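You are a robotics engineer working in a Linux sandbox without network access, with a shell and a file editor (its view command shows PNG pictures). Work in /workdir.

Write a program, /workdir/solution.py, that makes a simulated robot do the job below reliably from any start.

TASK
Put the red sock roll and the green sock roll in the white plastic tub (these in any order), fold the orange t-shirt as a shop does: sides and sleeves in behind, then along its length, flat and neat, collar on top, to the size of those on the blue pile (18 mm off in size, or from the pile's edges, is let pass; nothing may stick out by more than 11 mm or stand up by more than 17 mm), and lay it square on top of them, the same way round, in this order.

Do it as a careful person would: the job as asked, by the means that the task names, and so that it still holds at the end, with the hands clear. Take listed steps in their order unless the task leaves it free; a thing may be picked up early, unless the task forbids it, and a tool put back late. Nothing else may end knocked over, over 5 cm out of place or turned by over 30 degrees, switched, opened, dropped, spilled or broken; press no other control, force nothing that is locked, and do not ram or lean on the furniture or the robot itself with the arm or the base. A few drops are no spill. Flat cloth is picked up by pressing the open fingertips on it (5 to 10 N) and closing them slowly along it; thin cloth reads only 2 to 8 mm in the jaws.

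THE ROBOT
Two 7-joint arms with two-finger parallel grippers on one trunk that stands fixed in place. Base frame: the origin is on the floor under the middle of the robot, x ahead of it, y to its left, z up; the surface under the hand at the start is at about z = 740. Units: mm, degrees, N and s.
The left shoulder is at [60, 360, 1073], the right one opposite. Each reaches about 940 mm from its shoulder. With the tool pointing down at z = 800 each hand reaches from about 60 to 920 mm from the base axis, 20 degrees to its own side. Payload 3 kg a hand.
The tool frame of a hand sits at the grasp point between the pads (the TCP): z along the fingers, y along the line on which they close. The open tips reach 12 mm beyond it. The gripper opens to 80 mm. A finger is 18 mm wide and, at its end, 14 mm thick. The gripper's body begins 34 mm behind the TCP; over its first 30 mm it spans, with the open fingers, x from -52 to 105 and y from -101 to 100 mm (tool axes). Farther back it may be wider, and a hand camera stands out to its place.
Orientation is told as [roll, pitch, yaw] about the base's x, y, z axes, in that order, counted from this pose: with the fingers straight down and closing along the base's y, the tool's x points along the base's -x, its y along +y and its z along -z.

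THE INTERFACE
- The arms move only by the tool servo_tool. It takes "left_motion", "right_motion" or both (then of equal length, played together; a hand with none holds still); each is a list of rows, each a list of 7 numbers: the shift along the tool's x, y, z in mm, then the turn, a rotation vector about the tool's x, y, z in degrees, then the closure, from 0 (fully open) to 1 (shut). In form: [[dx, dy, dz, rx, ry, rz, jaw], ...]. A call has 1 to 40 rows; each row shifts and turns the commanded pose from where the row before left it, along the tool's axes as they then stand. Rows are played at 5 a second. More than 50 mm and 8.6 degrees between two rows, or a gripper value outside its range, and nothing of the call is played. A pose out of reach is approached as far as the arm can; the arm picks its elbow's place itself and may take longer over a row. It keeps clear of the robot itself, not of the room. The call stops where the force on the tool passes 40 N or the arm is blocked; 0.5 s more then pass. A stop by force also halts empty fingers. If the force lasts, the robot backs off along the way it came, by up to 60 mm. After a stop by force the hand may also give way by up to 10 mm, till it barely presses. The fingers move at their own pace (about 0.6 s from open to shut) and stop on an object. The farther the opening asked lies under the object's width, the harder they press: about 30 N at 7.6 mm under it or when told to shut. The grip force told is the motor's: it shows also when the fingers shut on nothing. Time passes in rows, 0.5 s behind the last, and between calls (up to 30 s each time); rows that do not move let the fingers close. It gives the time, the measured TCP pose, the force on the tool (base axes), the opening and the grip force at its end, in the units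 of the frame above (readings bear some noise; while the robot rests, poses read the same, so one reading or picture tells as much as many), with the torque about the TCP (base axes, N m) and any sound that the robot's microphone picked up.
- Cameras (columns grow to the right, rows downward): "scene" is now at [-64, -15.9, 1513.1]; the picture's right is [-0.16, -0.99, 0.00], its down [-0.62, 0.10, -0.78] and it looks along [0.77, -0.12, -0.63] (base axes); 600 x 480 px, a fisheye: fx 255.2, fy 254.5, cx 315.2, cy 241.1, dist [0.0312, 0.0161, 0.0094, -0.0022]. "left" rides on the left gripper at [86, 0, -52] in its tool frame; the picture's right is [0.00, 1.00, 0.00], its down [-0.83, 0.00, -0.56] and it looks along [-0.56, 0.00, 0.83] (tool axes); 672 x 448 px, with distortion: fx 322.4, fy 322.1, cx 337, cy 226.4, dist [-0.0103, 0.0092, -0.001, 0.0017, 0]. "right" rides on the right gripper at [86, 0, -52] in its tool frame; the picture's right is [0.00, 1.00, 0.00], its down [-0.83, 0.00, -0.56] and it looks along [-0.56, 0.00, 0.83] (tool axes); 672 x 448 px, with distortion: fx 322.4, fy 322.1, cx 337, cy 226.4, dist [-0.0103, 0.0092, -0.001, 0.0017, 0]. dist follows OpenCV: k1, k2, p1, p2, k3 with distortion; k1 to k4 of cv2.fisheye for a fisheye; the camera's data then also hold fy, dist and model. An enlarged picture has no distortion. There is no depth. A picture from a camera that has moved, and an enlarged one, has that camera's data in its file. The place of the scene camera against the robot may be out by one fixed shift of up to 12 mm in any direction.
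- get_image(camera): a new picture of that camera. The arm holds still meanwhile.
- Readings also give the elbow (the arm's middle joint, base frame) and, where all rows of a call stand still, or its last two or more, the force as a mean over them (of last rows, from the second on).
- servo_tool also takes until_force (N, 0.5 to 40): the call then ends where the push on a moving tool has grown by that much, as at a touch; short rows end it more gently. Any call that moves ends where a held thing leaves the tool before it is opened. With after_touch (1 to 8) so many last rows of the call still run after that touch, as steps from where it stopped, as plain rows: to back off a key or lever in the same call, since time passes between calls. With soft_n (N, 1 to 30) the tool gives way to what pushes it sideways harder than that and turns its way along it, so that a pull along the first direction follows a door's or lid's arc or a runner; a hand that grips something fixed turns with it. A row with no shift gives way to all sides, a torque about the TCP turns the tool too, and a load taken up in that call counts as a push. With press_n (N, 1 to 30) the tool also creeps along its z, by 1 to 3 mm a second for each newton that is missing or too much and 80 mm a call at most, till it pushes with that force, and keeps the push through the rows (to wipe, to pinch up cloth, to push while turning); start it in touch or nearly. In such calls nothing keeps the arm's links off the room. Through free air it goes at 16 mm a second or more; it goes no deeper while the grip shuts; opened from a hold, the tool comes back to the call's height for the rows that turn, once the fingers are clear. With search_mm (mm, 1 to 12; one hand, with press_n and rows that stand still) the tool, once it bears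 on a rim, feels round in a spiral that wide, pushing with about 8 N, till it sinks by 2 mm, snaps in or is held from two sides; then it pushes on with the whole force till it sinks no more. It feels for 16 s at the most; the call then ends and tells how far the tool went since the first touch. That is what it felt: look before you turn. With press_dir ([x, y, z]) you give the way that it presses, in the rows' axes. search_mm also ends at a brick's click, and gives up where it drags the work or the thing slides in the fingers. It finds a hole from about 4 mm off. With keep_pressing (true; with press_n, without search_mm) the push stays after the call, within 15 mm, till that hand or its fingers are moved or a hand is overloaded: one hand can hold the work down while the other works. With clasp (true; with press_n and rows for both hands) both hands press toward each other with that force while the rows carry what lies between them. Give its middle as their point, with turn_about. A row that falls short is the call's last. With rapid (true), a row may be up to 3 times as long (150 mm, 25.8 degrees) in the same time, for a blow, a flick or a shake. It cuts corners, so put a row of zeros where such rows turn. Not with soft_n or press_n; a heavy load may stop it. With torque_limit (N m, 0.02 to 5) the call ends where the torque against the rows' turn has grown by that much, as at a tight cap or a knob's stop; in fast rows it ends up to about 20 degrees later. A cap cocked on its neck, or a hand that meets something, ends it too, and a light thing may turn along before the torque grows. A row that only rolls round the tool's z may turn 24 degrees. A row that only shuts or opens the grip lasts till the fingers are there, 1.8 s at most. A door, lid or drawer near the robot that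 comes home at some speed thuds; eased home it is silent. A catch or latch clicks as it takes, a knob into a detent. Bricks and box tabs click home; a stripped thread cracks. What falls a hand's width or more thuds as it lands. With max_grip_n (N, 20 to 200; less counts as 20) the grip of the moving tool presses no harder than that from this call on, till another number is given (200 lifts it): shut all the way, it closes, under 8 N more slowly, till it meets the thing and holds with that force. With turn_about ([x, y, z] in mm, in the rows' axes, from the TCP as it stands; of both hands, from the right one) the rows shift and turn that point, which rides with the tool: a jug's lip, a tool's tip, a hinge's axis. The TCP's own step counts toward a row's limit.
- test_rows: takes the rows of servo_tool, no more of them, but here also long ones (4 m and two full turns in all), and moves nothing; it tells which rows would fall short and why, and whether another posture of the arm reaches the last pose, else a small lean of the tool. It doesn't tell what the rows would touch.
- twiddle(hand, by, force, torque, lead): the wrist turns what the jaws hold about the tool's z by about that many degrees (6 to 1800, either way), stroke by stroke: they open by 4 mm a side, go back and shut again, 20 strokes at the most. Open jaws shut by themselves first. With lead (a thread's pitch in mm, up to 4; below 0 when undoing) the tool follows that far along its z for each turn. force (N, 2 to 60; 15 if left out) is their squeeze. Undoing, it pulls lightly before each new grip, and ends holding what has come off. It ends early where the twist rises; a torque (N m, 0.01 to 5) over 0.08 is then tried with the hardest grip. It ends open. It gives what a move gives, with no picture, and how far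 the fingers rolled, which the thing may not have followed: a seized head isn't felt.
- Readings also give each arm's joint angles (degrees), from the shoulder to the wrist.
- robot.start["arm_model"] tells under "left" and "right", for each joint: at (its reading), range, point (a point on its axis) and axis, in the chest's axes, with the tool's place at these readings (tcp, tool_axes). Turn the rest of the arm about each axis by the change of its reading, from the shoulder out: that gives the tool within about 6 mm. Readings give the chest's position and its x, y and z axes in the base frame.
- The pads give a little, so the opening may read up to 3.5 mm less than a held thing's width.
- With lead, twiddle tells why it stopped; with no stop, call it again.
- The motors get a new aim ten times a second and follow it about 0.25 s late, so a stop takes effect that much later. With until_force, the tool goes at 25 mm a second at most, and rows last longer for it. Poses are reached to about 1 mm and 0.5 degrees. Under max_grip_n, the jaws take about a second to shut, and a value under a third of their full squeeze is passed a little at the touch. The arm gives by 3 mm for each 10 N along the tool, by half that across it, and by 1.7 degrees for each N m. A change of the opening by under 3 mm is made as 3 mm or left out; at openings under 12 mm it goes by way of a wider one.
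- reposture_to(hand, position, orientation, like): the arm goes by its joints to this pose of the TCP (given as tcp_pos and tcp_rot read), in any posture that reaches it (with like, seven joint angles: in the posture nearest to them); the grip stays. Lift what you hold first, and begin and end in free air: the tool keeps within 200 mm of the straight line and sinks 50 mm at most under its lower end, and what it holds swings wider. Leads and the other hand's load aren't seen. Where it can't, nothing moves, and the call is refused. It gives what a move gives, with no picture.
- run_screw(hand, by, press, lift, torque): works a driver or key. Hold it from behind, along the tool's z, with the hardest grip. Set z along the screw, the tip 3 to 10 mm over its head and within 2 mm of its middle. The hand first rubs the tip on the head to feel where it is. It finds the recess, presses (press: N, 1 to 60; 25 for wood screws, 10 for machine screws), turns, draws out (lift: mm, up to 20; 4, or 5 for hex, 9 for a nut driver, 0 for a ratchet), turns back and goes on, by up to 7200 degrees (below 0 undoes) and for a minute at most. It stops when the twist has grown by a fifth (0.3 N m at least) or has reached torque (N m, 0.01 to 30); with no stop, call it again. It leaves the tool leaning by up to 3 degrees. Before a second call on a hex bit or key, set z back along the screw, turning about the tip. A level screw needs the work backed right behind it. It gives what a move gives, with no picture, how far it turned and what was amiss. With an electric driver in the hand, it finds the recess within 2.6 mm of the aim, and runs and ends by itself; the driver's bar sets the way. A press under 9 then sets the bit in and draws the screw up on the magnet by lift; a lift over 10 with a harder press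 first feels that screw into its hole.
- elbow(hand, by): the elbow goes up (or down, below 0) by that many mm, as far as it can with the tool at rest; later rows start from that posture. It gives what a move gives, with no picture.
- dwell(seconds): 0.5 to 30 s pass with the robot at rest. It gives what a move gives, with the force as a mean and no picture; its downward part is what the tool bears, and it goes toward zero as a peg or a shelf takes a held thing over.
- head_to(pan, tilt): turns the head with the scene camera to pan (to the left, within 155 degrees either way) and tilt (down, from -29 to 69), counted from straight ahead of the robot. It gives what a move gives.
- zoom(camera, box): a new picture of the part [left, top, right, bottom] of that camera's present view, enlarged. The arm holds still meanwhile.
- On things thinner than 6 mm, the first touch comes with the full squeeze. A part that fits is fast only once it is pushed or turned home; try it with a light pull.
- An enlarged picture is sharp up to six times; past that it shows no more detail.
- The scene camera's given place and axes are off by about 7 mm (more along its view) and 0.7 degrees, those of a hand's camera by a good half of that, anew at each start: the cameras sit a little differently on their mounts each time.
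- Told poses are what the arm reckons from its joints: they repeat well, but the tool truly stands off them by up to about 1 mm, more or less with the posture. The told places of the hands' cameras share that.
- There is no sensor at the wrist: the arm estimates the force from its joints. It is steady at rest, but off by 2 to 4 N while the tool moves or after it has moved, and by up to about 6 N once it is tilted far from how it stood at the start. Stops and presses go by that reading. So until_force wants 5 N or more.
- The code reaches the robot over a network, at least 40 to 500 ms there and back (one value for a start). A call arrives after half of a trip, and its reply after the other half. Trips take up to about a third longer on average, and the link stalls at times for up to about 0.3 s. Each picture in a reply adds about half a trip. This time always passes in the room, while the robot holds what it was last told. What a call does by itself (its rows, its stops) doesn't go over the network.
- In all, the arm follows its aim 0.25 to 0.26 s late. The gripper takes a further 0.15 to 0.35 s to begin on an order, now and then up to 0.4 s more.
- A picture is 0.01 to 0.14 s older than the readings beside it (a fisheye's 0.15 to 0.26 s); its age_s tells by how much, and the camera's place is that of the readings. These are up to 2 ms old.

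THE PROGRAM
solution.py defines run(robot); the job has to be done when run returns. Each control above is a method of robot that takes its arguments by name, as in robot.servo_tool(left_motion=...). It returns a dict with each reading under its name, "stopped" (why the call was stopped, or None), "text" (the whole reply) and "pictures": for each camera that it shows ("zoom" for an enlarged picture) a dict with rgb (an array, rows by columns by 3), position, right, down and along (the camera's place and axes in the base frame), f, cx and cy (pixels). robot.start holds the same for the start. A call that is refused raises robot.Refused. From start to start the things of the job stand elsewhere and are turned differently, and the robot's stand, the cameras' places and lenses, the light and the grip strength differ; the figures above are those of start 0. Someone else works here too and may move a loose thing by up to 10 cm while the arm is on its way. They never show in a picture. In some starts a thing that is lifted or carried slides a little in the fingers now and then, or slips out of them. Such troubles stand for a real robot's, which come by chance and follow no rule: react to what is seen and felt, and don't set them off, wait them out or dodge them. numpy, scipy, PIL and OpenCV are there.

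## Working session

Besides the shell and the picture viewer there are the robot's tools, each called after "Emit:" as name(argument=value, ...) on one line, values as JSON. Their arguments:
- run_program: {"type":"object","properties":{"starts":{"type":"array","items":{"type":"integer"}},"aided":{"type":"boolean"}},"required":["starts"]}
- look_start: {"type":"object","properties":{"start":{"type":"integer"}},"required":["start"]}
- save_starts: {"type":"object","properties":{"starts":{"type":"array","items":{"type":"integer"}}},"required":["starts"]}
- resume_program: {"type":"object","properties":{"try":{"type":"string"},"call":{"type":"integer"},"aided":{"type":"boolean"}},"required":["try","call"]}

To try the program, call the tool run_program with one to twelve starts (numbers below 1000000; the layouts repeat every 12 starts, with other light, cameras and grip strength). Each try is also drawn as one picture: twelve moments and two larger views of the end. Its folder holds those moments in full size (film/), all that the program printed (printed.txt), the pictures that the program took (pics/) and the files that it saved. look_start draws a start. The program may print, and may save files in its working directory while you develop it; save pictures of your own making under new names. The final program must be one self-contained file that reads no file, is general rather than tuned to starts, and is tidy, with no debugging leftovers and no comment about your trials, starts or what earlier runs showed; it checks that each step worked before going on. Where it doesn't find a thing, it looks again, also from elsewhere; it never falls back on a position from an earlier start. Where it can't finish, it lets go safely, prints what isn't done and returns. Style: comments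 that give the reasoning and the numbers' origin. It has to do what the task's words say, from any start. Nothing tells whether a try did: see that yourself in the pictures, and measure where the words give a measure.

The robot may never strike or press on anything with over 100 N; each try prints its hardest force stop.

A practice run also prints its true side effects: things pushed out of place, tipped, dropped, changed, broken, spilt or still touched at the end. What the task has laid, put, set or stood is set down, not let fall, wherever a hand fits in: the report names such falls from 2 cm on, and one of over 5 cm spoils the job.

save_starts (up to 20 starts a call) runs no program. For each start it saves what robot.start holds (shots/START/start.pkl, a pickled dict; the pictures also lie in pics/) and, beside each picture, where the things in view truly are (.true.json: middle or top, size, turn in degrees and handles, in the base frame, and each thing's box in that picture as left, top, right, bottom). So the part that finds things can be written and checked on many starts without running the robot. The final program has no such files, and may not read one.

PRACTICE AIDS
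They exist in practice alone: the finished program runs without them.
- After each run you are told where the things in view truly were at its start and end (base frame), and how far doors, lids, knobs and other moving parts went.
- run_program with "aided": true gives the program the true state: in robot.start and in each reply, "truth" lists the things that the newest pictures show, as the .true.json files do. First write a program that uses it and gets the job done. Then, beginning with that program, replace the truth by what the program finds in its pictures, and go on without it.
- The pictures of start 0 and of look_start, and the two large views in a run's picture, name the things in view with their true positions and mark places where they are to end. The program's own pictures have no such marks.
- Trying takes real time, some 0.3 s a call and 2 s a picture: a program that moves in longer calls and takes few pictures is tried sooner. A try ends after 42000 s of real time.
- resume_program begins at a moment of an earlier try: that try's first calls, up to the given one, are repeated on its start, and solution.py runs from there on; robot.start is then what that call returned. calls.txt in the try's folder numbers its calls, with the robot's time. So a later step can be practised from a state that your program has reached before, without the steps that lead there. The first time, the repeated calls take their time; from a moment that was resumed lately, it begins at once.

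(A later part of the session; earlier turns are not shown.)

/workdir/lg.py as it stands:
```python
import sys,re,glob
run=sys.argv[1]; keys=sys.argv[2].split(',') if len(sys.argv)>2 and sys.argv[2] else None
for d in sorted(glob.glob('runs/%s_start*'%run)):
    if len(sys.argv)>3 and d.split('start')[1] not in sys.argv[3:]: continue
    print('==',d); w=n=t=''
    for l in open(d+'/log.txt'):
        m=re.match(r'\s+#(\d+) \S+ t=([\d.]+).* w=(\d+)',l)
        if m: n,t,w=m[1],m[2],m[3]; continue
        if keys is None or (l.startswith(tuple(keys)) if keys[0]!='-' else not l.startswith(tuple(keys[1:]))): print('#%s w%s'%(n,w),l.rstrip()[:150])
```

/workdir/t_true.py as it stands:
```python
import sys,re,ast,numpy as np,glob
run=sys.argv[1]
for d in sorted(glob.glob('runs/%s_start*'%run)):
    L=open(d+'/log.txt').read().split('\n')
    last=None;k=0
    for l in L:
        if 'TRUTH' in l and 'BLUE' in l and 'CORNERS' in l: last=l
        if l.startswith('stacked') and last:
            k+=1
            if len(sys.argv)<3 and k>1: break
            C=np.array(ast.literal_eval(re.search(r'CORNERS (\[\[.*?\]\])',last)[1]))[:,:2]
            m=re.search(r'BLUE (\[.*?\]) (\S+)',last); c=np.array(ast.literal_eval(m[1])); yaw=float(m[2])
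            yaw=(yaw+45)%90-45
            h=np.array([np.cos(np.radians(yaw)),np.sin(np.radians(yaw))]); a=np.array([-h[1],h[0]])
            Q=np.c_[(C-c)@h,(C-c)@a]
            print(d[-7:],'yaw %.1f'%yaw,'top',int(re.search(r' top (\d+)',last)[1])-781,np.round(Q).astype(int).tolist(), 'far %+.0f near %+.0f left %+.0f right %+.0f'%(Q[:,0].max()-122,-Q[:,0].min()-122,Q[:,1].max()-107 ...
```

Emit:
run_program(starts=[12,13,14,15,16,17,18,19,32,33,34,35], aided=true)

```text
start 12: the program ran to its end; ended at 664 s after 332 calls; force stops 1, the hardest at 40 N; side effects: wa pile was pushed out of place; wa tee is still touched; picture: runs/029_start12/film.png
truly, at the start (base frame, mm): red sock roll middle [627.0, -194.0, 762.0], turned -79.0 degrees; tub top [941.0, -318.0, 744.0], turned -84.0 degrees; green sock roll middle [760.0, -197.0, 762.0], turned -99.0 degrees; orange t-shirt middle [735.0, 362.0, 769.0], its own corners (two of the hem, then the upper outer ends) [[723.0, 277.0, 746.0], [768.0, 355.0, 758.0], [633.0, 356.0, 745.0], [806.0, 336.0, 745.0]], the middle of its top edge [659.0, 440.0, 747.0], 19% lying open; folded blue t-shirt middle [698.0, -389.0, 771.0], turned -75.0 degrees; folded blue t-shirt middle [705.0, -393.0, 750.0], turned -77.0 degrees; grey laundry basket middle [733.0, 370.0, 770.0], turned -99.0 degrees
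truly, at the end (base frame, mm): red sock roll middle [945.0, -360.0, 766.0], turned -3.0 degrees; tub top [956.0, -319.0, 744.0], turned -92.0 degrees; green sock roll middle [946.0, -283.0, 766.0], turned -2.0 degrees; orange t-shirt middle [727.0, -195.0, 788.0], its own corners (two of the hem, then the upper outer ends) [[843.0, -128.0, 789.0], [851.0, -212.0, 787.0], [741.0, -139.0, 795.0], [739.0, -217.0, 785.0]], the middle of its top edge [832.0, -167.0, 791.0], 27% lying open; folded blue t-shirt middle [741.0, -194.0, 750.0], turned -86.0 degrees; folded blue t-shirt middle [771.0, -182.0, 770.0], turned -82.0 degrees; white plastic tub middle [956.0, -319.0, 762.0], turned -92.0 degrees

start 13: the program ran to its end; ended at 692 s after 302 calls; force stops 1, the hardest at 40 N; side effects: wa pile was pushed out of place; picture: runs/029_start13/film.png
truly, at the start (base frame, mm): red sock roll middle [669.0, -173.0, 762.0], turned -75.0 degrees; tub top [917.0, -275.0, 744.0], turned -90.0 degrees; green sock roll middle [767.0, -191.0, 762.0], turned -98.0 degrees; orange t-shirt middle [742.0, 318.0, 769.0], its own corners (two of the hem, then the upper outer ends) [[737.0, 233.0, 746.0], [774.0, 314.0, 758.0], [641.0, 304.0, 745.0], [814.0, 297.0, 745.0]], the middle of its top edge [660.0, 390.0, 747.0], 19% lying open; grey laundry basket middle [739.0, 326.0, 770.0], turned -94.0 degrees; folded blue t-shirt middle [685.0, -374.0, 771.0], turned -83.0 degrees; folded blue t-shirt middle [692.0, -378.0, 750.0], turned -86.0 degrees; white plastic tub middle [917.0, -275.0, 762.0], turned -90.0 degrees
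truly, at the end (base frame, mm): red sock roll middle [936.0, -241.0, 766.0], turned -6.0 degrees; tub top [944.0, -280.0, 744.0], turned -96.0 degrees; green sock roll middle [930.0, -314.0, 766.0], turned -6.0 degrees; orange t-shirt middle [723.0, -216.0, 790.0], its own corners (two of the hem, then the upper outer ends) [[840.0, -196.0, 792.0], [830.0, -242.0, 789.0], [745.0, -168.0, 797.0], [747.0, -249.0, 786.0]], the middle of its top edge [832.0, -193.0, 796.0], 26% lying open; folded blue t-shirt middle [762.0, -207.0, 771.0], turned -90.0 degrees; folded blue t-shirt middle [729.0, -209.0, 750.0], turned -90.0 degrees; white plastic tub middle [944.0, -280.0, 762.0], turned -96.0 degrees

start 14: the program ran to its end; ended at 660 s after 279 calls; force stops 1, the hardest at 40 N; side effects: wa pile was pushed out of place; picture: runs/029_start14/film.png
truly, at the start (base frame, mm): red sock roll middle [624.0, -332.0, 762.0], turned -104.0 degrees; tub top [936.0, -455.0, 744.0], turned -86.0 degrees; green sock roll middle [750.0, -349.0, 762.0], turned -94.0 degrees; orange t-shirt middle [712.0, 191.0, 769.0], its own corners (two of the hem, then the upper outer ends) [[716.0, 105.0, 746.0], [744.0, 190.0, 758.0], [613.0, 165.0, 745.0], [785.0, 178.0, 745.0]], the middle of its top edge [622.0, 253.0, 747.0], 19% lying open; folded blue t-shirt middle [683.0, -526.0, 771.0], turned -97.0 degrees; folded blue t-shirt middle [689.0, -532.0, 750.0], turned -100.0 degrees; grey laundry basket middle [708.0, 198.0, 770.0], turned -88.0 degrees
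truly, at the end (base frame, mm): red sock roll middle [927.0, -492.0, 766.0], turned 4.0 degrees; green sock roll middle [922.0, -418.0, 766.0], turned 5.0 degrees; orange t-shirt middle [677.0, -197.0, 794.0], its own corners (two of the hem, then the upper outer ends) [[784.0, -133.0, 811.0], [787.0, -208.0, 787.0], [697.0, -142.0, 805.0], [697.0, -226.0, 786.0]], the middle of its top edge [779.0, -179.0, 792.0], 26% lying open; folded blue t-shirt middle [709.0, -196.0, 771.0], turned -83.0 degrees; folded blue t-shirt middle [697.0, -208.0, 750.0], turned -88.0 degrees

start 15: the program ran to its end; ended at 673 s after 310 calls; force stops 2, the hardest at 50 N; side effects: wa pile was pushed out of place; wa pile was pushed out of place; wa tee is still touched; picture: runs/029_start15/film.png
truly, at the start (base frame, mm): red sock roll middle [621.0, -221.0, 762.0], turned -62.0 degrees; tub top [927.0, -335.0, 744.0], turned -83.0 degrees; green sock roll middle [744.0, -229.0, 762.0], turned -93.0 degrees; orange t-shirt middle [711.0, 285.0, 769.0], its own corners (two of the hem, then the upper outer ends) [[713.0, 199.0, 746.0], [744.0, 283.0, 758.0], [612.0, 262.0, 745.0], [785.0, 270.0, 745.0]], the middle of its top edge [624.0, 350.0, 747.0], 19% lying open; grey laundry basket middle [708.0, 292.0, 770.0], turned -90.0 degrees; folded blue t-shirt middle [693.0, -427.0, 771.0], turned -89.0 degrees; folded blue t-shirt middle [699.0, -432.0, 750.0], turned -92.0 degrees
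truly, at the end (base frame, mm): red sock roll middle [925.0, -377.0, 766.0], turned 2.0 degrees; tub top [935.0, -339.0, 744.0], turned -88.0 degrees; green sock roll middle [923.0, -303.0, 766.0], turned 3.0 degrees; orange t-shirt middle [719.0, -188.0, 790.0], its own corners (two of the hem, then the upper outer ends) [[840.0, -151.0, 794.0], [843.0, -222.0, 798.0], [740.0, -133.0, 795.0], [733.0, -235.0, 790.0]], the middle of its top edge [823.0, -170.0, 801.0], 27% lying open; folded blue t-shirt middle [705.0, -199.0, 750.0], turned -88.0 degrees; folded blue t-shirt middle [750.0, -184.0, 770.0], turned -85.0 degrees; white plastic tub middle [935.0, -339.0, 762.0], turned -88.0 degrees

start 16: the program ran to its end; ended at 681 s after 328 calls; force stops 1, the hardest at 40 N; side effects: wa pile was pushed out of place; wa tee is still touched; picture: runs/029_start16/film.png
truly, at the start (base frame, mm): red sock roll middle [613.0, -292.0, 762.0], turned -109.0 degrees; tub top [947.0, -403.0, 744.0], turned -96.0 degrees; green sock roll middle [747.0, -297.0, 762.0], turned -94.0 degrees; orange t-shirt middle [723.0, 261.0, 769.0], its own corners (two of the hem, then the upper outer ends) [[707.0, 177.0, 746.0], [755.0, 253.0, 758.0], [621.0, 259.0, 745.0], [792.0, 232.0, 745.0]], the middle of its top edge [650.0, 342.0, 747.0], 19% lying open; folded blue t-shirt middle [678.0, -482.0, 771.0], turned -95.0 degrees; folded blue t-shirt middle [684.0, -488.0, 750.0], turned -98.0 degrees; grey laundry basket middle [721.0, 269.0, 770.0], turned -101.0 degrees; white plastic tub middle [947.0, -403.0, 762.0], turned -96.0 degrees
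truly, at the end (base frame, mm): red sock roll middle [949.0, -368.0, 766.0], turned -7.0 degrees; tub top [947.0, -404.0, 744.0], turned -96.0 degrees; green sock roll middle [936.0, -435.0, 766.0], turned -5.0 degrees; orange t-shirt middle [668.0, -187.0, 790.0], its own corners (two of the hem, then the upper outer ends) [[787.0, -130.0, 792.0], [792.0, -208.0, 793.0], [683.0, -136.0, 795.0], [674.0, -213.0, 792.0]], the middle of its top edge [778.0, -164.0, 787.0], 29% lying open; folded blue t-shirt middle [690.0, -202.0, 771.0], turned -84.0 degrees; folded blue t-shirt middle [686.0, -206.0, 750.0], turned -88.0 degrees; white plastic tub middle [947.0, -404.0, 762.0], turned -96.0 degrees

start 17: the program ran to its end; ended at 638 s after 332 calls; force stops 1, the hardest at 40 N; side effects: wa pile was pushed out of place; wa tee is still touched; picture: runs/029_start17/film.png
truly, at the start (base frame, mm): red sock roll middle [625.0, -230.0, 762.0], turned -109.0 degrees; tub top [920.0, -368.0, 744.0], turned -102.0 degrees; green sock roll middle [771.0, -240.0, 762.0], turned -78.0 degrees; orange t-shirt middle [737.0, 255.0, 769.0], its own corners (two of the hem, then the upper outer ends) [[726.0, 170.0, 746.0], [769.0, 248.0, 758.0], [635.0, 247.0, 745.0], [807.0, 229.0, 745.0]], the middle of its top edge [660.0, 332.0, 747.0], 19% lying open; folded blue t-shirt middle [683.0, -414.0, 771.0], turned -87.0 degrees; grey laundry basket middle [734.0, 263.0, 770.0], turned -98.0 degrees; folded blue t-shirt middle [690.0, -419.0, 750.0], turned -90.0 degrees
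truly, at the end (base frame, mm): red sock roll middle [919.0, -326.0, 766.0], turned -6.0 degrees; tub top [919.0, -370.0, 744.0], turned -102.0 degrees; green sock roll middle [900.0, -402.0, 766.0], turned -12.0 degrees; orange t-shirt middle [674.0, -183.0, 791.0], its own corners (two of the hem, then the upper outer ends) [[798.0, -135.0, 806.0], [796.0, -222.0, 796.0], [702.0, -131.0, 798.0], [680.0, -221.0, 789.0]], the middle of its top edge [779.0, -166.0, 789.0], 27% lying open; folded blue t-shirt middle [701.0, -194.0, 771.0], turned -87.0 degrees; folded blue t-shirt middle [699.0, -202.0, 750.0], turned -89.0 degrees; white plastic tub middle [919.0, -370.0, 762.0], turned -102.0 degrees

start 18: the program ran to its end; ended at 693 s after 333 calls; force stops 1, the hardest at 40 N; side effects: wa tee is still touched; picture: runs/029_start18/film.png
truly, at the start (base frame, mm): red sock roll middle [637.0, -39.0, 762.0], turned -91.0 degrees; tub top [935.0, -177.0, 744.0], turned -83.0 degrees; green sock roll middle [760.0, -32.0, 762.0], turned -113.0 degrees; orange t-shirt middle [716.0, 459.0, 769.0], its own corners (two of the hem, then the upper outer ends) [[712.0, 373.0, 746.0], [749.0, 455.0, 758.0], [615.0, 442.0, 745.0], [788.0, 439.0, 745.0]], the middle of its top edge [633.0, 529.0, 747.0], 19% lying open; folded blue t-shirt middle [699.0, -215.0, 771.0], turned -89.0 degrees; folded blue t-shirt middle [705.0, -220.0, 750.0], turned -91.0 degrees
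truly, at the end (base frame, mm): red sock roll middle [922.0, -143.0, 766.0], turned 7.0 degrees; tub top [935.0, -177.0, 744.0], turned -83.0 degrees; green sock roll middle [937.0, -212.0, 766.0], turned 8.0 degrees; orange t-shirt middle [674.0, -223.0, 791.0], its own corners (two of the hem, then the upper outer ends) [[783.0, -196.0, 795.0], [787.0, -246.0, 791.0], [697.0, -177.0, 804.0], [674.0, -216.0, 787.0]], the middle of its top edge [783.0, -204.0, 796.0], 27% lying open; folded blue t-shirt middle [694.0, -208.0, 771.0], turned -84.0 degrees; folded blue t-shirt middle [698.0, -210.0, 750.0], turned -86.0 degrees; white plastic tub middle [935.0, -177.0, 762.0], turned -83.0 degrees

start 19: the program ran to its end; ended at 685 s after 358 calls; force stops 0; side effects: wa pile was pushed out of place; wa tee is still touched; picture: runs/029_start19/film.png
truly, at the start (base frame, mm): red sock roll middle [656.0, -175.0, 762.0], turned -72.0 degrees; tub top [940.0, -283.0, 744.0], turned -90.0 degrees; green sock roll middle [746.0, -181.0, 762.0], turned -96.0 degrees; orange t-shirt middle [736.0, 309.0, 769.0], its own corners (two of the hem, then the upper outer ends) [[728.0, 224.0, 746.0], [769.0, 304.0, 758.0], [635.0, 298.0, 745.0], [808.0, 286.0, 745.0]], the middle of its top edge [657.0, 384.0, 747.0], 19% lying open; grey laundry basket middle [734.0, 317.0, 770.0], turned -96.0 degrees; folded blue t-shirt middle [698.0, -394.0, 771.0], turned -82.0 degrees; folded blue t-shirt middle [705.0, -399.0, 750.0], turned -85.0 degrees
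truly, at the end (base frame, mm): red sock roll middle [928.0, -243.0, 766.0], turned 3.0 degrees; tub top [939.0, -286.0, 744.0], turned -89.0 degrees; green sock roll middle [929.0, -322.0, 766.0], turned 1.0 degrees; orange t-shirt middle [670.0, -223.0, 790.0], its own corners (two of the hem, then the upper outer ends) [[785.0, -164.0, 794.0], [786.0, -236.0, 791.0], [690.0, -173.0, 796.0], [682.0, -246.0, 786.0]], the middle of its top edge [778.0, -213.0, 789.0], 28% lying open; folded blue t-shirt middle [692.0, -200.0, 771.0], turned -85.0 degrees; folded blue t-shirt middle [697.0, -207.0, 750.0], turned -87.0 degrees; white plastic tub middle [939.0, -286.0, 762.0], turned -89.0 degrees

start 32: the program ran to its end; ended at 633 s after 336 calls; force stops 0; side effects: wa pile was pushed out of place; wa tee is still touched; picture: runs/029_start32/film.png
truly, at the start (base frame, mm): red sock roll middle [635.0, -121.0, 762.0], turned -111.0 degrees; tub top [943.0, -264.0, 744.0], turned -96.0 degrees; green sock roll middle [737.0, -150.0, 762.0], turned -106.0 degrees; orange t-shirt middle [738.0, 391.0, 769.0], its own corners (two of the hem, then the upper outer ends) [[744.0, 305.0, 746.0], [771.0, 391.0, 758.0], [640.0, 363.0, 745.0], [813.0, 379.0, 745.0]], the middle of its top edge [648.0, 452.0, 747.0], 19% lying open; folded blue t-shirt middle [699.0, -315.0, 771.0], turned -89.0 degrees; folded blue t-shirt middle [705.0, -320.0, 750.0], turned -91.0 degrees; grey laundry basket middle [735.0, 398.0, 770.0], turned -87.0 degrees; white plastic tub middle [943.0, -264.0, 762.0], turned -96.0 degrees
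truly, at the end (base frame, mm): red sock roll middle [938.0, -227.0, 766.0], turned -6.0 degrees; tub top [943.0, -264.0, 744.0], turned -95.0 degrees; green sock roll middle [928.0, -299.0, 766.0], turned -6.0 degrees; orange t-shirt middle [683.0, -210.0, 792.0], its own corners (two of the hem, then the upper outer ends) [[811.0, -165.0, 793.0], [800.0, -244.0, 796.0], [704.0, -155.0, 799.0], [684.0, -236.0, 787.0]], the middle of its top edge [788.0, -203.0, 795.0], 27% lying open; folded blue t-shirt middle [697.0, -209.0, 771.0], turned -87.0 degrees; folded blue t-shirt middle [697.0, -213.0, 750.0], turned -88.0 degrees; white plastic tub middle [943.0, -264.0, 762.0], turned -95.0 degrees

start 33: the program ran to its end; ended at 677 s after 282 calls; force stops 0; side effects: wa pile was pushed out of place; wa tee is still touched; picture: runs/029_start33/film.png
truly, at the start (base frame, mm): red sock roll middle [640.0, -228.0, 762.0], turned -105.0 degrees; tub top [937.0, -328.0, 744.0], turned -93.0 degrees; green sock roll middle [754.0, -268.0, 762.0], turned -98.0 degrees; orange t-shirt middle [724.0, 301.0, 769.0], its own corners (two of the hem, then the upper outer ends) [[732.0, 216.0, 746.0], [756.0, 302.0, 758.0], [626.0, 271.0, 745.0], [798.0, 292.0, 745.0]], the middle of its top edge [631.0, 360.0, 747.0], 19% lying open; grey laundry basket middle [720.0, 309.0, 770.0], turned -85.0 degrees
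truly, at the end (base frame, mm): red sock roll middle [928.0, -286.0, 766.0], turned 1.0 degrees; tub top [936.0, -329.0, 744.0], turned -92.0 degrees; green sock roll middle [924.0, -363.0, 766.0], turned -3.0 degrees; orange t-shirt middle [696.0, -199.0, 791.0], its own corners (two of the hem, then the upper outer ends) [[816.0, -161.0, 816.0], [808.0, -241.0, 801.0], [724.0, -152.0, 797.0], [707.0, -240.0, 789.0]], the middle of its top edge [803.0, -186.0, 801.0], 28% lying open; folded blue t-shirt middle [698.0, -207.0, 750.0], turned -88.0 degrees; folded blue t-shirt middle [703.0, -199.0, 771.0], turned -88.0 degrees; white plastic tub middle [936.0, -329.0, 762.0], turned -92.0 degrees

start 34: the program ran to its end; ended at 662 s after 342 calls; force stops 3, the hardest at 50 N; side effects: wa pile was pushed out of place; picture: runs/029_start34/film.png
truly, at the start (base frame, mm): red sock roll middle [655.0, -141.0, 762.0], turned -112.0 degrees; tub top [909.0, -249.0, 744.0], turned -92.0 degrees; green sock roll middle [777.0, -132.0, 762.0], turned -106.0 degrees; orange t-shirt middle [724.0, 407.0, 769.0], its own corners (two of the hem, then the upper outer ends) [[737.0, 322.0, 746.0], [756.0, 410.0, 758.0], [628.0, 370.0, 745.0], [799.0, 402.0, 745.0]], the middle of its top edge [628.0, 458.0, 747.0], 19% lying open; folded blue t-shirt middle [677.0, -334.0, 771.0], turned -90.0 degrees; folded blue t-shirt middle [683.0, -340.0, 750.0], turned -93.0 degrees; grey laundry basket middle [719.0, 414.0, 770.0], turned -81.0 degrees; white plastic tub middle [909.0, -249.0, 762.0], turned -92.0 degrees
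truly, at the end (base frame, mm): red sock roll middle [900.0, -210.0, 766.0], turned -3.0 degrees; tub top [908.0, -248.0, 744.0], turned -92.0 degrees; green sock roll middle [898.0, -280.0, 766.0], turned -2.0 degrees; orange t-shirt middle [673.0, -213.0, 789.0], its own corners (two of the hem, then the upper outer ends) [[786.0, -160.0, 792.0], [791.0, -234.0, 790.0], [697.0, -165.0, 804.0], [681.0, -240.0, 786.0]], the middle of its top edge [781.0, -191.0, 791.0], 27% lying open; folded blue t-shirt middle [718.0, -204.0, 771.0], turned -87.0 degrees; folded blue t-shirt middle [704.0, -208.0, 750.0], turned -89.0 degrees; white plastic tub middle [908.0, -248.0, 762.0], turned -92.0 degrees

start 35: the program ran to its end; ended at 632 s after 348 calls; force stops 0; side effects: wa pile was pushed out of place; picture: runs/029_start35/film.png
truly, at the start (base frame, mm): red sock roll middle [615.0, -332.0, 762.0], turned -116.0 degrees; tub top [941.0, -440.0, 744.0], turned -83.0 degrees; green sock roll middle [757.0, -322.0, 762.0], turned -107.0 degrees; orange t-shirt middle [723.0, 219.0, 769.0], its own corners (two of the hem, then the upper outer ends) [[718.0, 133.0, 746.0], [755.0, 215.0, 758.0], [622.0, 203.0, 745.0], [795.0, 199.0, 745.0]], the middle of its top edge [640.0, 290.0, 747.0], 19% lying open; folded blue t-shirt middle [681.0, -510.0, 771.0], turned -89.0 degrees; folded blue t-shirt middle [688.0, -515.0, 750.0], turned -91.0 degrees; grey laundry basket middle [720.0, 227.0, 770.0], turned -94.0 degrees
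truly, at the end (base frame, mm): red sock roll middle [941.0, -477.0, 766.0], turned 9.0 degrees; green sock roll middle [926.0, -404.0, 766.0], turned 7.0 degrees; orange t-shirt middle [682.0, -205.0, 790.0], its own corners (two of the hem, then the upper outer ends) [[806.0, -159.0, 794.0], [814.0, -224.0, 794.0], [699.0, -152.0, 799.0], [700.0, -227.0, 786.0]], the middle of its top edge [782.0, -203.0, 791.0], 28% lying open; folded blue t-shirt middle [714.0, -189.0, 771.0], turned -81.0 degrees; folded blue t-shirt middle [706.0, -200.0, 750.0], turned -86.0 degrees; white plastic tub middle [941.0, -440.0, 762.0], turned -83.0 degrees
```

```bash
cd /workdir && python3 lg.py 029 "variant,laying,stacked,nudge,neat,square,skyline,pat,CHECK,CUTOFF,FAILED,NO REDO,The ,let_go,DONE" 12 13 14 15
```

```text
== runs/029_start12
#1 w2 variant 12 -20 3 35.0
#134 w4864 neat [[666.4 114.7] 91.6 252x217] 239.774 210.707 9.81 9.682
#163 w5497 laying 123.396 -127.692 196.088 35.588 35.588
#171 w5995 stacked [[ 661.7 -209.7] 6.7 224x214] [[ 684.2 -205.4] 5.4 231x205] 1390.0
#171 w5995 nudge 22.797 0.0 -22.797 -2.182
#174 w6103 stacked [[ 678.  -208.4] 7.4 222x214] [[ 696.6 -204.3] 4.9 231x205] 1182.0
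#174 w6103 nudge 18.933 0.0 -18.933 -2.482
#177 w6200 stacked [[ 689.6 -207.3] 7.1 222x215] [[ 709.2 -203.1] 5.6 231x205] 1148.0
#177 w6200 nudge 19.859 0.0 -19.859 -2.267
#180 w6284 stacked [[ 702.  -205.2] 7.6 223x214] [[ 721.2 -201.8] 6.1 231x205] 1088.0
#180 w6284 neat [[ 702.  -205.2] 7.6 223x214] 214.218 209.36 4.708 10.656
#180 w6284 square [-30.0, 0.0, 8.0, 2.0] 1.536 0.098
#180 w6284 CHECK FAILED the shirt does not lie square on the pile
#194 w6615 skyline 32.0 74.0 74.0 [-128.0, 18.0]
#194 w6615 pat [-111.0, 34.0]
#198 w6775 pat [-10.0, -110.0]
#202 w6932 pat [-79.0, 69.0]
#212 w7103 skyline 32.0 74.0 74.0 [-127.0, 15.0]
#212 w7103 pat [-112.0, 32.0]
#216 w7276 pat [-12.0, -111.0]
#220 w7449 pat [-79.0, 69.0]
#230 w7655 skyline 33.0 74.0 74.0 [-128.0, 18.0]
#230 w7655 pat [-111.0, 34.0]
#234 w7831 pat [-81.0, 68.0]
#238 w8023 pat [-18.0, -110.0]
#248 w8216 skyline 34.0 74.0 74.0 [-112.0, 33.0]
#248 w8216 pat [-104.0, 40.0]
#252 w8412 pat [-78.0, 81.0]
#256 w8579 pat [13.0, -106.0]
#266 w8754 skyline 36.0 74.0 73.0 [-125.0, 18.0]
#266 w8754 pat [-109.0, 35.0]
#270 w8915 pat [-85.0, 62.0]
#274 w9082 pat [-12.0, -108.0]
#284 w9251 skyline 38.0 74.0 74.0 [-125.0, 18.0]
#284 w9251 The shirt is tidied again: a part of the folded shirt stands up
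#289 w9278 stacked [[ 713.6 -202.6] 5.1 202x222] [[ 726.2 -201.3] 5.9 231x205] 1274.0
#289 w9278 nudge 12.669 0.0 -12.669 -0.037
#292 w9367 stacked [[ 727.8 -199. ] 8.6 220x216] [[ 747.9 -198.6] 7.1 231x205] 1171.0
#292 w9367 nudge 20.065 0.0 -20.065 2.031
#295 w9450 stacked [[ 757.1 -192.9] 7.4 187x219] [[ 761.6 -196.8] 7.6 231x205] 1190.0
#295 w9450 nudge 4.399 -1.0 -3.875 4.399
#297 w9454 stacked [[ 780.6 -192. ] 1.5 145x226] [[ 762.1 -196.7] 7.5 231x205] 1257.0
#297 w9454 neat [[ 780.6 -192. ] 1.5 145x226] 134.89 209.275 8.835 7.821
#297 w9454 CHECK FAILED the shirt is not folded to the pile's size
#311 w9842 skyline 32.0 74.0 72.0 [-107.0, 42.0]
#311 w9842 pat [-99.0, 50.0]
#315 w10039 pat [-34.0, -111.0]
#319 w10209 pat [64.0, -105.0]
#329 w10411 skyline 32.0 74.0 74.0 [-104.0, 48.0]
#329 w10411 pat [-97.0, 53.0]
#332 w10525 CUTOFF
== runs/029_start13
#1 w4 variant 13 -20 3 38.0
#134 w5168 neat [[650.5 115.5] 90.0 259x208] 248.25 205.5 9.75 6.75
#163 w5947 laying 128.25 -129.0 203.25 42.75 42.75
#171 w6598 stacked [[ 657.6 -216.6] 5.1 229x209] [[ 678.3 -207.6] 3.7 232x208] 1139.0
#171 w6598 nudge 21.259 0.0 -21.259 -7.648
#174 w6672 stacked [[ 670.  -216.2] 4.2 229x209] [[ 686.7 -207.1] 3.4 232x208] 1078.0
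#174 w6672 nudge 17.157 0.0 -17.157 -8.077
#177 w6751 stacked [[ 676.9 -215.4] 3.6 227x209] [[ 694.8 -206.7] 2.9 232x208] 999.0
#177 w6751 nudge 18.3 0.0 -18.3 -7.751
#180 w6815 stacked [[ 683.  -215.2] 2.5 228x209] [[ 700.2 -206.5] 2.1 232x208] 998.0
#180 w6815 neat [[ 683.  -215.2] 2.5 228x209] 219.461 206.018 5.752 7.834
#180 w6815 square [-24.0, -10.0, 11.0, 5.0] 0.471 0.098
#180 w6815 CHECK FAILED the shirt does not lie square on the pile
#194 w7209 skyline 32.0 69.0 59.0 [-10.0, -114.0]
#194 w7209 pat [38.0, -113.0]
#198 w7380 pat [104.0, -110.0]
#202 w7495 pat [-117.0, -62.0]
#212 w7703 skyline 32.0 38.0 38.0 [-128.0, -57.0]
#212 w7703 pat [-119.0, -50.0]
#216 w7899 pat [-115.0, -110.0]
#220 w8081 pat [-60.0, -16.0]
#230 w8310 skyline 33.0 38.0 38.0 [-127.0, -54.0]
#230 w8310 pat [-115.0, -48.0]
#234 w8499 pat [-123.0, -111.0]
#238 w8663 pat [-62.0, -16.0]
#248 w8893 skyline 34.0 73.0 57.0 [-80.0, -114.0]
#248 w8893 pat [-46.0, -113.0]
#252 w9077 pat [72.0, -106.0]
#256 w9258 pat [116.0, -104.0]
#266 w9404 skyline 36.0 74.0 74.0 [-124.0, -6.0]
#266 w9404 pat [-114.0, 3.0]
#270 w9601 pat [-124.0, -60.0]
#274 w9781 pat [-124.0, -112.0]
#284 w9962 skyline 38.0 41.0 41.0 [-128.0, -57.0]
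#284 w9962 The shirt is tidied again: a part of the folded shirt stands up
#289 w9994 stacked [[ 685.1 -218.2] 2.8 223x207] [[ 707.3 -206.3] 1.7 232x208] 1518.0
#289 w9994 nudge 22.506 0.0 -22.506 -11.225
#292 w10084 stacked [[ 701.6 -216.4] 1.9 218x207] [[ 720.7 -205.9] 1.7 232x208] 1502.0
#292 w10084 nudge 19.341 0.0 -19.341 -9.931
#295 w10191 stacked [[ 723.6 -216.6] 2.4 204x207] [[ 736.1 -205.6] 1.1 232x208] 1388.0
#295 w10191 nudge 12.703 0.0 -12.703 -10.799
#298 w10303 stacked [[ 751.4 -215.3] 1.0 195x208] [[ 756.4 -205.5] 0.2 232x208] 1381.0
#298 w10303 neat [[ 751.4 -215.3] 1.0 195x208] 187.024 201.91 6.599 7.374
#298 w10303 CHECK FAILED the shirt is not folded to the pile's size
#302 w10509 CUTOFF
== runs/029_start14
#1 w3 variant 14 -20 3 35.0
#123 w5655 neat [[654.7 116.7] 89.2 254x221] 242.173 209.884 10.098 11.957
#152 w6230 laying 124.209 -128.047 197.256 36.756 36.756
#160 w6772 stacked [[ 660.7 -205.7] 3.9 231x213] [[ 679.7 -207.4] 3.8 232x209] 793.0
#160 w6772 nudge 18.831 0.0 -18.831 2.906
#163 w6831 stacked [[ 666.7 -203.5] 5.2 228x213] [[ 683.5 -207.1] 4.2 232x209] 751.0
#163 w6831 nudge 16.4 0.0 -16.4 4.804
#166 w6896 stacked [[ 669.3 -201.8] 6.3 228x213] [[ 686.6 -206.9] 4.4 232x209] 749.0
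#166 w6896 nudge 16.858 0.0 -16.858 6.426
#169 w6962 stacked [[ 672.6 -200.7] 6.3 226x215] [[ 691.1 -206.9] 4.7 232x209] 766.0
#169 w6962 neat [[ 672.6 -200.7] 6.3 226x215] 221.645 208.642 3.727 5.798
#169 w6962 square [-26.0, 10.0, 10.0, -7.0] 1.651 0.096
#169 w6962 CHECK FAILED the shirt does not lie square on the pile
#183 w7392 skyline 32.0 74.0 74.0 [-128.0, 12.0]
#183 w7392 pat [-124.0, 19.0]
#187 w7591 pat [-6.0, -114.0]
#191 w7777 pat [-112.0, 66.0]
#201 w8019 skyline 32.0 74.0 74.0 [-127.0, 15.0]
#201 w8019 pat [-124.0, 25.0]
#205 w8226 pat [-22.0, -112.0]
#209 w8427 pat [-105.0, 74.0]
#219 w8645 skyline 33.0 74.0 74.0 [-127.0, 15.0]
#219 w8645 pat [-124.0, 22.0]
#223 w8835 pat [-16.0, -112.0]
#227 w9015 pat [-110.0, 70.0]
#237 w9219 skyline 34.0 74.0 66.0 [-70.0, -114.0]
#237 w9219 pat [-39.0, -113.0]
#241 w9401 pat [-124.0, 54.0]
#245 w9592 pat [-103.0, -39.0]
#255 w9815 skyline 36.0 74.0 74.0 [-44.0, -114.0]
#255 w9815 pat [-40.0, -114.0]
#259 w10006 pat [-128.0, 33.0]
#263 w10201 pat [-107.0, -45.0]
#273 w10414 skyline 38.0 74.0 74.0 [-128.0, 42.0]
#273 w10414 The shirt is tidied again: a part of the folded shirt stands up
#278 w10444 stacked [[ 683.  -197.5] 6.3 233x215] [[ 703.6 -205.8] 5.8 232x209] 696.0
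#278 w10444 nudge 19.667 0.0 -19.667 10.361
#279 w10518 CUTOFF
== runs/029_start15
#1 w3 variant 15 -20 3 38.0
#128 w4984 neat [[640.8 123.8] 90.0 249x207] 237.0 201.0 9.75 3.75
#158 w5655 laying 121.959 -126.75 194.709 34.209 34.209
#166 w6341 stacked [[ 665.3 -199.4] 3.8 227x209] [[ 687.6 -198.6] 4.5 231x208] 1313.0
#166 w6341 nudge 22.266 0.0 -22.266 0.947
#169 w6420 stacked [[ 677.1 -198.2] 3.9 224x211] [[ 695.7 -198. ] 4.5 231x208] 1117.0
#169 w6420 nudge 18.533 0.0 -18.533 1.267
#172 w6490 stacked [[ 684.8 -196.7] 4.4 225x210] [[ 702.5 -197.4] 5.2 231x208] 984.0
#172 w6490 nudge 17.481 0.0 -17.481 2.263
#175 w6563 stacked [[ 695.2 -195.1] 4.8 223x211] [[ 711.1 -196.5] 5.9 231x208] 840.0
#175 w6563 neat [[ 695.2 -195.1] 4.8 223x211] 210.723 207.481 8.084 9.852
#175 w6563 square [-25.0, 2.0, 7.0, -5.0] -1.082 0.099
#175 w6563 CHECK FAILED the shirt does not lie square on the pile
#189 w6938 skyline 32.0 74.0 74.0 [-128.0, 15.0]
#189 w6938 pat [-121.0, 25.0]
#193 w7125 pat [-11.0, -112.0]
#197 w7315 pat [-28.0, 4.0]
#207 w7512 skyline 32.0 74.0 74.0 [-128.0, 15.0]
#207 w7512 pat [-119.0, 30.0]
#211 w7688 pat [-8.0, -112.0]
#215 w7870 pat [-28.0, 3.0]
#225 w8056 skyline 33.0 74.0 74.0 [-128.0, 15.0]
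#225 w8056 pat [-119.0, 28.0]
#229 w8248 pat [-14.0, -112.0]
#233 w8415 pat [-78.0, -28.0]
#243 w8613 skyline 34.0 74.0 74.0 [-128.0, 15.0]
#243 w8613 pat [-122.0, 25.0]
#247 w8790 pat [-20.0, -113.0]
#251 w8974 pat [-85.0, -34.0]
#261 w9160 skyline 36.0 74.0 73.0 [-128.0, 12.0]
#261 w9160 pat [-126.0, 15.0]
#265 w9325 pat [-24.0, -113.0]
#269 w9500 pat [-47.0, -11.0]
#279 w9720 skyline 38.0 72.0 72.0 [-31.0, -114.0]
#279 w9720 The shirt is tidied again: a part of the folded shirt stands up
#284 w9752 stacked [[ 713.5 -189.4] 3.6 219x209] [[ 726.3 -194.5] 6.2 231x208] 791.0
#284 w9752 nudge 12.183 0.0 -12.183 6.425
#287 w9838 stacked [[ 739.8 -186.2] 3.8 201x208] [[ 742.9 -191.1] 5.8 231x208] 611.0
#287 w9838 nudge 5.094 -1.0 -2.604 5.094
#289 w9843 stacked [[ 757.3 -185.1] 4.0 166x209] [[ 744.3 -190.9] 5.9 231x208] 702.0
#289 w9843 neat [[ 757.3 -185.1] 4.0 166x209] 156.024 206.465 6.651 15.38
#289 w9843 CHECK FAILED the shirt is not folded to the pile's size
#303 w10236 skyline 32.0 74.0 74.0 [-128.0, 21.0]
#303 w10236 pat [-119.0, 31.0]
#307 w10426 pat [-16.0, -112.0]
#310 w10534 CUTOFF
```

```bash
cd /workdir && python3 t_true.py 029 all | cut -c1-160
```

```text
start12 yaw 5.0 top 41 [[85, 99], [-141, 96], [-133, -118], [81, -104]] far -37 near +19 left -9 right +10
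start12 yaw 5.0 top 41 [[84, 99], [-141, 95], [-132, -119], [82, -104]] far -38 near +19 left -8 right +11
start12 yaw 5.0 top 40 [[85, 99], [-141, 94], [-132, -119], [82, -105]] far -37 near +19 left -9 right +11
start12 yaw 5.0 top 40 [[85, 99], [-141, 94], [-132, -119], [82, -104]] far -37 near +19 left -9 right +11
start12 yaw 5.0 top 35 [[83, 100], [-142, 94], [-132, -120], [82, -104]] far -39 near +20 left -7 right +12
start12 yaw 6.0 top 34 [[84, 100], [-142, 93], [-133, -120], [83, -103]] far -38 near +20 left -8 right +12
start12 yaw 7.0 top 34 [[84, 100], [-144, 94], [-133, -118], [82, -104]] far -38 near +22 left -8 right +10
start12 yaw 7.0 top 34 [[84, 100], [-144, 94], [-133, -118], [82, -104]] far -38 near +22 left -8 right +10
start13 yaw 4.0 top 36 [[88, 82], [-134, 92], [-127, -111], [88, -99]] far -34 near +12 left -16 right +4
start13 yaw 3.0 top 36 [[87, 83], [-133, 90], [-127, -113], [88, -99]] far -34 near +11 left -17 right +5
start13 yaw 2.0 top 36 [[87, 83], [-134, 90], [-127, -113], [89, -98]] far -33 near +12 left -18 right +5
start13 yaw 1.0 top 36 [[86, 84], [-134, 88], [-127, -113], [88, -99]] far -34 near +12 left -19 right +5
start13 yaw 1.0 top 34 [[81, 81], [-142, 83], [-136, -114], [83, -108]] far -39 near +20 left -24 right +6
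start13 yaw 1.0 top 34 [[82, 81], [-140, 84], [-136, -113], [83, -108]] far -39 near +18 left -23 right +5
start13 yaw 0.0 top 34 [[82, 81], [-140, 82], [-134, -114], [84, -108]] far -38 near +18 left -26 right +6
start13 yaw 0.0 top 35 [[81, 82], [-142, 82], [-135, -113], [83, -107]] far -39 near +20 left -26 right +6
start14 yaw 4.0 top 44 [[96, 87], [-119, 104], [-130, -98], [86, -90]] far -26 near +8 left -4 right -9
start14 yaw 6.0 top 44 [[91, 92], [-118, 104], [-130, -97], [86, -92]] far -31 near +8 left -4 right -11
start14 yaw 7.0 top 44 [[97, 87], [-117, 105], [-129, -97], [87, -91]] far -25 near +7 left -2 right -10
start14 yaw 7.0 top 44 [[96, 88], [-119, 102], [-128, -99], [88, -91]] far -26 near +6 left -5 right -8
start14 yaw 7.0 top 42 [[92, 94], [-121, 104], [-131, -98], [86, -93]] far -30 near +9 left -4 right -10
start15 yaw 4.0 top 54 [[87, 74], [-136, 102], [-133, -100], [90, -106]] far -32 near +14 left -6 right -2
start15 yaw 4.0 top 54 [[87, 75], [-136, 99], [-131, -101], [91, -106]] far -31 near +14 left -9 right -2
start15 yaw 5.0 top 53 [[90, 74], [-135, 101], [-132, -99], [91, -106]] far -31 near +13 left -6 right -1
start15 yaw 5.0 top 53 [[91, 74], [-135, 99], [-129, -101], [92, -106]] far -30 near +13 left -8 right -1
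start15 yaw 5.0 top 51 [[91, 75], [-136, 101], [-137, -98], [91, -106]] far -31 near +15 left -6 right -1
start15 yaw 5.0 top 50 [[91, 76], [-136, 99], [-134, -100], [93, -106]] far -29 near +14 left -8 right -2
start15 yaw 5.0 top 50 [[91, 76], [-136, 99], [-134, -100], [93, -106]] far -29 near +14 left -8 right -2
start16 yaw 5.0 top 34 [[109, 111], [-119, 120], [-117, -95], [106, -86]] far -13 near -3 left +12 right -12
start16 yaw 5.0 top 34 [[109, 112], [-119, 120], [-117, -95], [106, -86]] far -13 near -3 left +12 right -12
start16 yaw 5.0 top 35 [[109, 112], [-118, 121], [-118, -94], [106, -86]] far -13 near -4 left +13 right -13
start16 yaw 5.0 top 35 [[109, 112], [-118, 121], [-118, -94], [106, -86]] far -13 near -4 left +13 right -13
start16 yaw 6.0 top 34 [[110, 111], [-120, 123], [-124, -92], [104, -87]] far -12 near +2 left +16 right -16
start16 yaw 6.0 top 34 [[110, 110], [-119, 122], [-124, -92], [104, -87]] far -12 near +2 left +15 right -16
start16 yaw 5.0 top 34 [[109, 111], [-121, 120], [-124, -95], [106, -87]] far -13 near +2 left +13 right -13
start16 yaw 5.0 top 33 [[109, 111], [-121, 120], [-124, -95], [106, -87]] far -13 near +2 left +13 right -13
start17 yaw 4.0 top 39 [[106, 104], [-127, 114], [-120, -97], [88, -92]] far -16 near +5 left +7 right -11
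start17 yaw 4.0 top 39 [[106, 104], [-127, 114], [-120, -97], [88, -92]] far -16 near +5 left +7 right -11
start17 yaw 4.0 top 39 [[106, 104], [-127, 113], [-120, -98], [88, -93]] far -16 near +5 left +6 right -10
start17 yaw 4.0 top 39 [[105, 103], [-127, 113], [-120, -98], [88, -93]] far -17 near +5 left +6 right -10
start17 yaw 4.0 top 38 [[105, 103], [-127, 116], [-123, -96], [87, -94]] far -17 near +5 left +9 right -12
start17 yaw 4.0 top 38 [[105, 103], [-127, 116], [-123, -96], [87, -94]] far -17 near +5 left +9 right -12
start17 yaw 4.0 top 38 [[105, 103], [-127, 116], [-123, -96], [87, -94]] far -17 near +5 left +9 right -12
start17 yaw 4.0 top 38 [[105, 103], [-127, 116], [-123, -96], [87, -94]] far -17 near +5 left +9 right -12
start18 yaw 4.0 top 35 [[100, 75], [-120, 83], [-124, -122], [110, -104]] far -12 near +2 left -25 right +14
start18 yaw 4.0 top 35 [[100, 75], [-120, 83], [-124, -122], [110, -104]] far -12 near +2 left -25 right +14
start18 yaw 4.0 top 35 [[99, 75], [-120, 83], [-124, -122], [110, -104]] far -12 near +2 left -25 right +14
start18 yaw 4.0 top 35 [[99, 75], [-120, 83], [-124, -122], [110, -104]] far -12 near +2 left -25 right +14
start18 yaw 6.0 top 33 [[100, 76], [-120, 82], [-126, -117], [109, -103]] far -13 near +4 left -25 right +10
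start18 yaw 6.0 top 33 [[100, 76], [-120, 82], [-126, -117], [109, -103]] far -13 near +4 left -25 right +10
start18 yaw 6.0 top 33 [[100, 76], [-120, 82], [-126, -117], [109, -103]] far -13 near +4 left -25 right +10
start18 yaw 6.0 top 33 [[100, 76], [-120, 82], [-126, -117], [109, -103]] far -13 near +4 left -25 right +10
start19 yaw 4.0 top 38 [[100, 79], [-132, 75], [-117, -120], [104, -112]] far -18 near +10 left -28 right +13
start19 yaw 4.0 top 35 [[100, 79], [-132, 75], [-118, -120], [102, -113]] far -20 near +10 left -28 right +13
start19 yaw 5.0 top 35 [[100, 78], [-131, 78], [-120, -118], [100, -115]] far -22 near +9 left -30 right +11
start19 yaw 5.0 top 35 [[100, 79], [-132, 78], [-120, -118], [100, -115]] far -22 near +10 left -29 right +11
start19 yaw 5.0 top 27 [[99, 80], [-134, 79], [-123, -117], [100, -117]] far -22 near +12 left -28 right +10
start19 yaw 5.0 top 27 [[99, 80], [-134, 79], [-123, -117], [101, -116]] far -21 near +12 left -28 right +9
start19 yaw 5.0 top 27 [[99, 80], [-134, 78], [-123, -117], [100, -117]] far -22 near +12 left -28 right +10
start19 yaw 5.0 top 27 [[99, 80], [-134, 78], [-123, -117], [100, -116]] far -22 near +12 left -28 right +9
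start32 yaw 2.0 top 35 [[117, 94], [-103, 112], [-120, -102], [105, -97]] far -5 near -2 left +4 right -6
start32 yaw 2.0 top 35 [[117, 94], [-103, 112], [-120, -102], [105, -97]] far -5 near -2 left +4 right -6
start32 yaw 3.0 top 34 [[116, 90], [-105, 109], [-129, -98], [103, -101]] far -6 near +7 left +1 right -7
start32 yaw 3.0 top 34 [[116, 90], [-105, 109], [-129, -98], [103, -101]] far -6 near +7 left +1 right -7
start33 yaw 5.0 top 47 [[126, 76], [-104, 106], [-116, -96], [109, -106]] far +4 near -6 left -1 right -2
start33 yaw 5.0 top 47 [[126, 76], [-104, 106], [-116, -96], [109, -106]] far +4 near -6 left -1 right -2
start33 yaw 2.0 top 43 [[126, 81], [-107, 106], [-115, -94], [110, -103]] far +4 near -7 left -2 right -5
start33 yaw 2.0 top 43 [[126, 81], [-107, 106], [-115, -94], [110, -103]] far +4 near -7 left -2 right -5
start34 yaw 3.0 top 53 [[97, 90], [-121, 95], [-119, -118], [105, -98]] far -17 near -1 left -12 right +10
start34 yaw 3.0 top 53 [[97, 90], [-121, 95], [-118, -117], [105, -98]] far -17 near -1 left -12 right +9
start34 yaw 3.0 top 53 [[97, 90], [-121, 95], [-118, -117], [106, -98]] far -16 near -1 left -12 right +9
start34 yaw 3.0 top 53 [[97, 90], [-121, 95], [-118, -117], [106, -98]] far -16 near -1 left -12 right +9
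start34 yaw 4.0 top 48 [[67, 96], [-143, 92], [-143, -116], [73, -108]] far -49 near +21 left -12 right +9
start34 yaw 4.0 top 48 [[67, 96], [-142, 93], [-144, -114], [72, -108]] far -50 near +22 left -12 right +7
start34 yaw 3.0 top 48 [[67, 97], [-141, 91], [-141, -116], [73, -108]] far -49 near +19 left -11 right +8
start34 yaw 3.0 top 48 [[67, 97], [-141, 93], [-143, -115], [72, -108]] far -50 near +21 left -11 right +7
start35 yaw 4.0 top 37 [[107, 90], [-113, 100], [-120, -112], [113, -105]] far -9 near -2 left -7 right +4
start35 yaw 4.0 top 37 [[107, 90], [-113, 100], [-120, -112], [113, -105]] far -9 near -2 left -7 right +4
start35 yaw 6.0 top 37 [[107, 88], [-114, 100], [-124, -111], [110, -107]] far -12 near +2 left -7 right +3
start35 yaw 6.0 top 37 [[107, 88], [-114, 100], [-124, -111], [110, -107]] far -12 near +2 left -7 right +3
```

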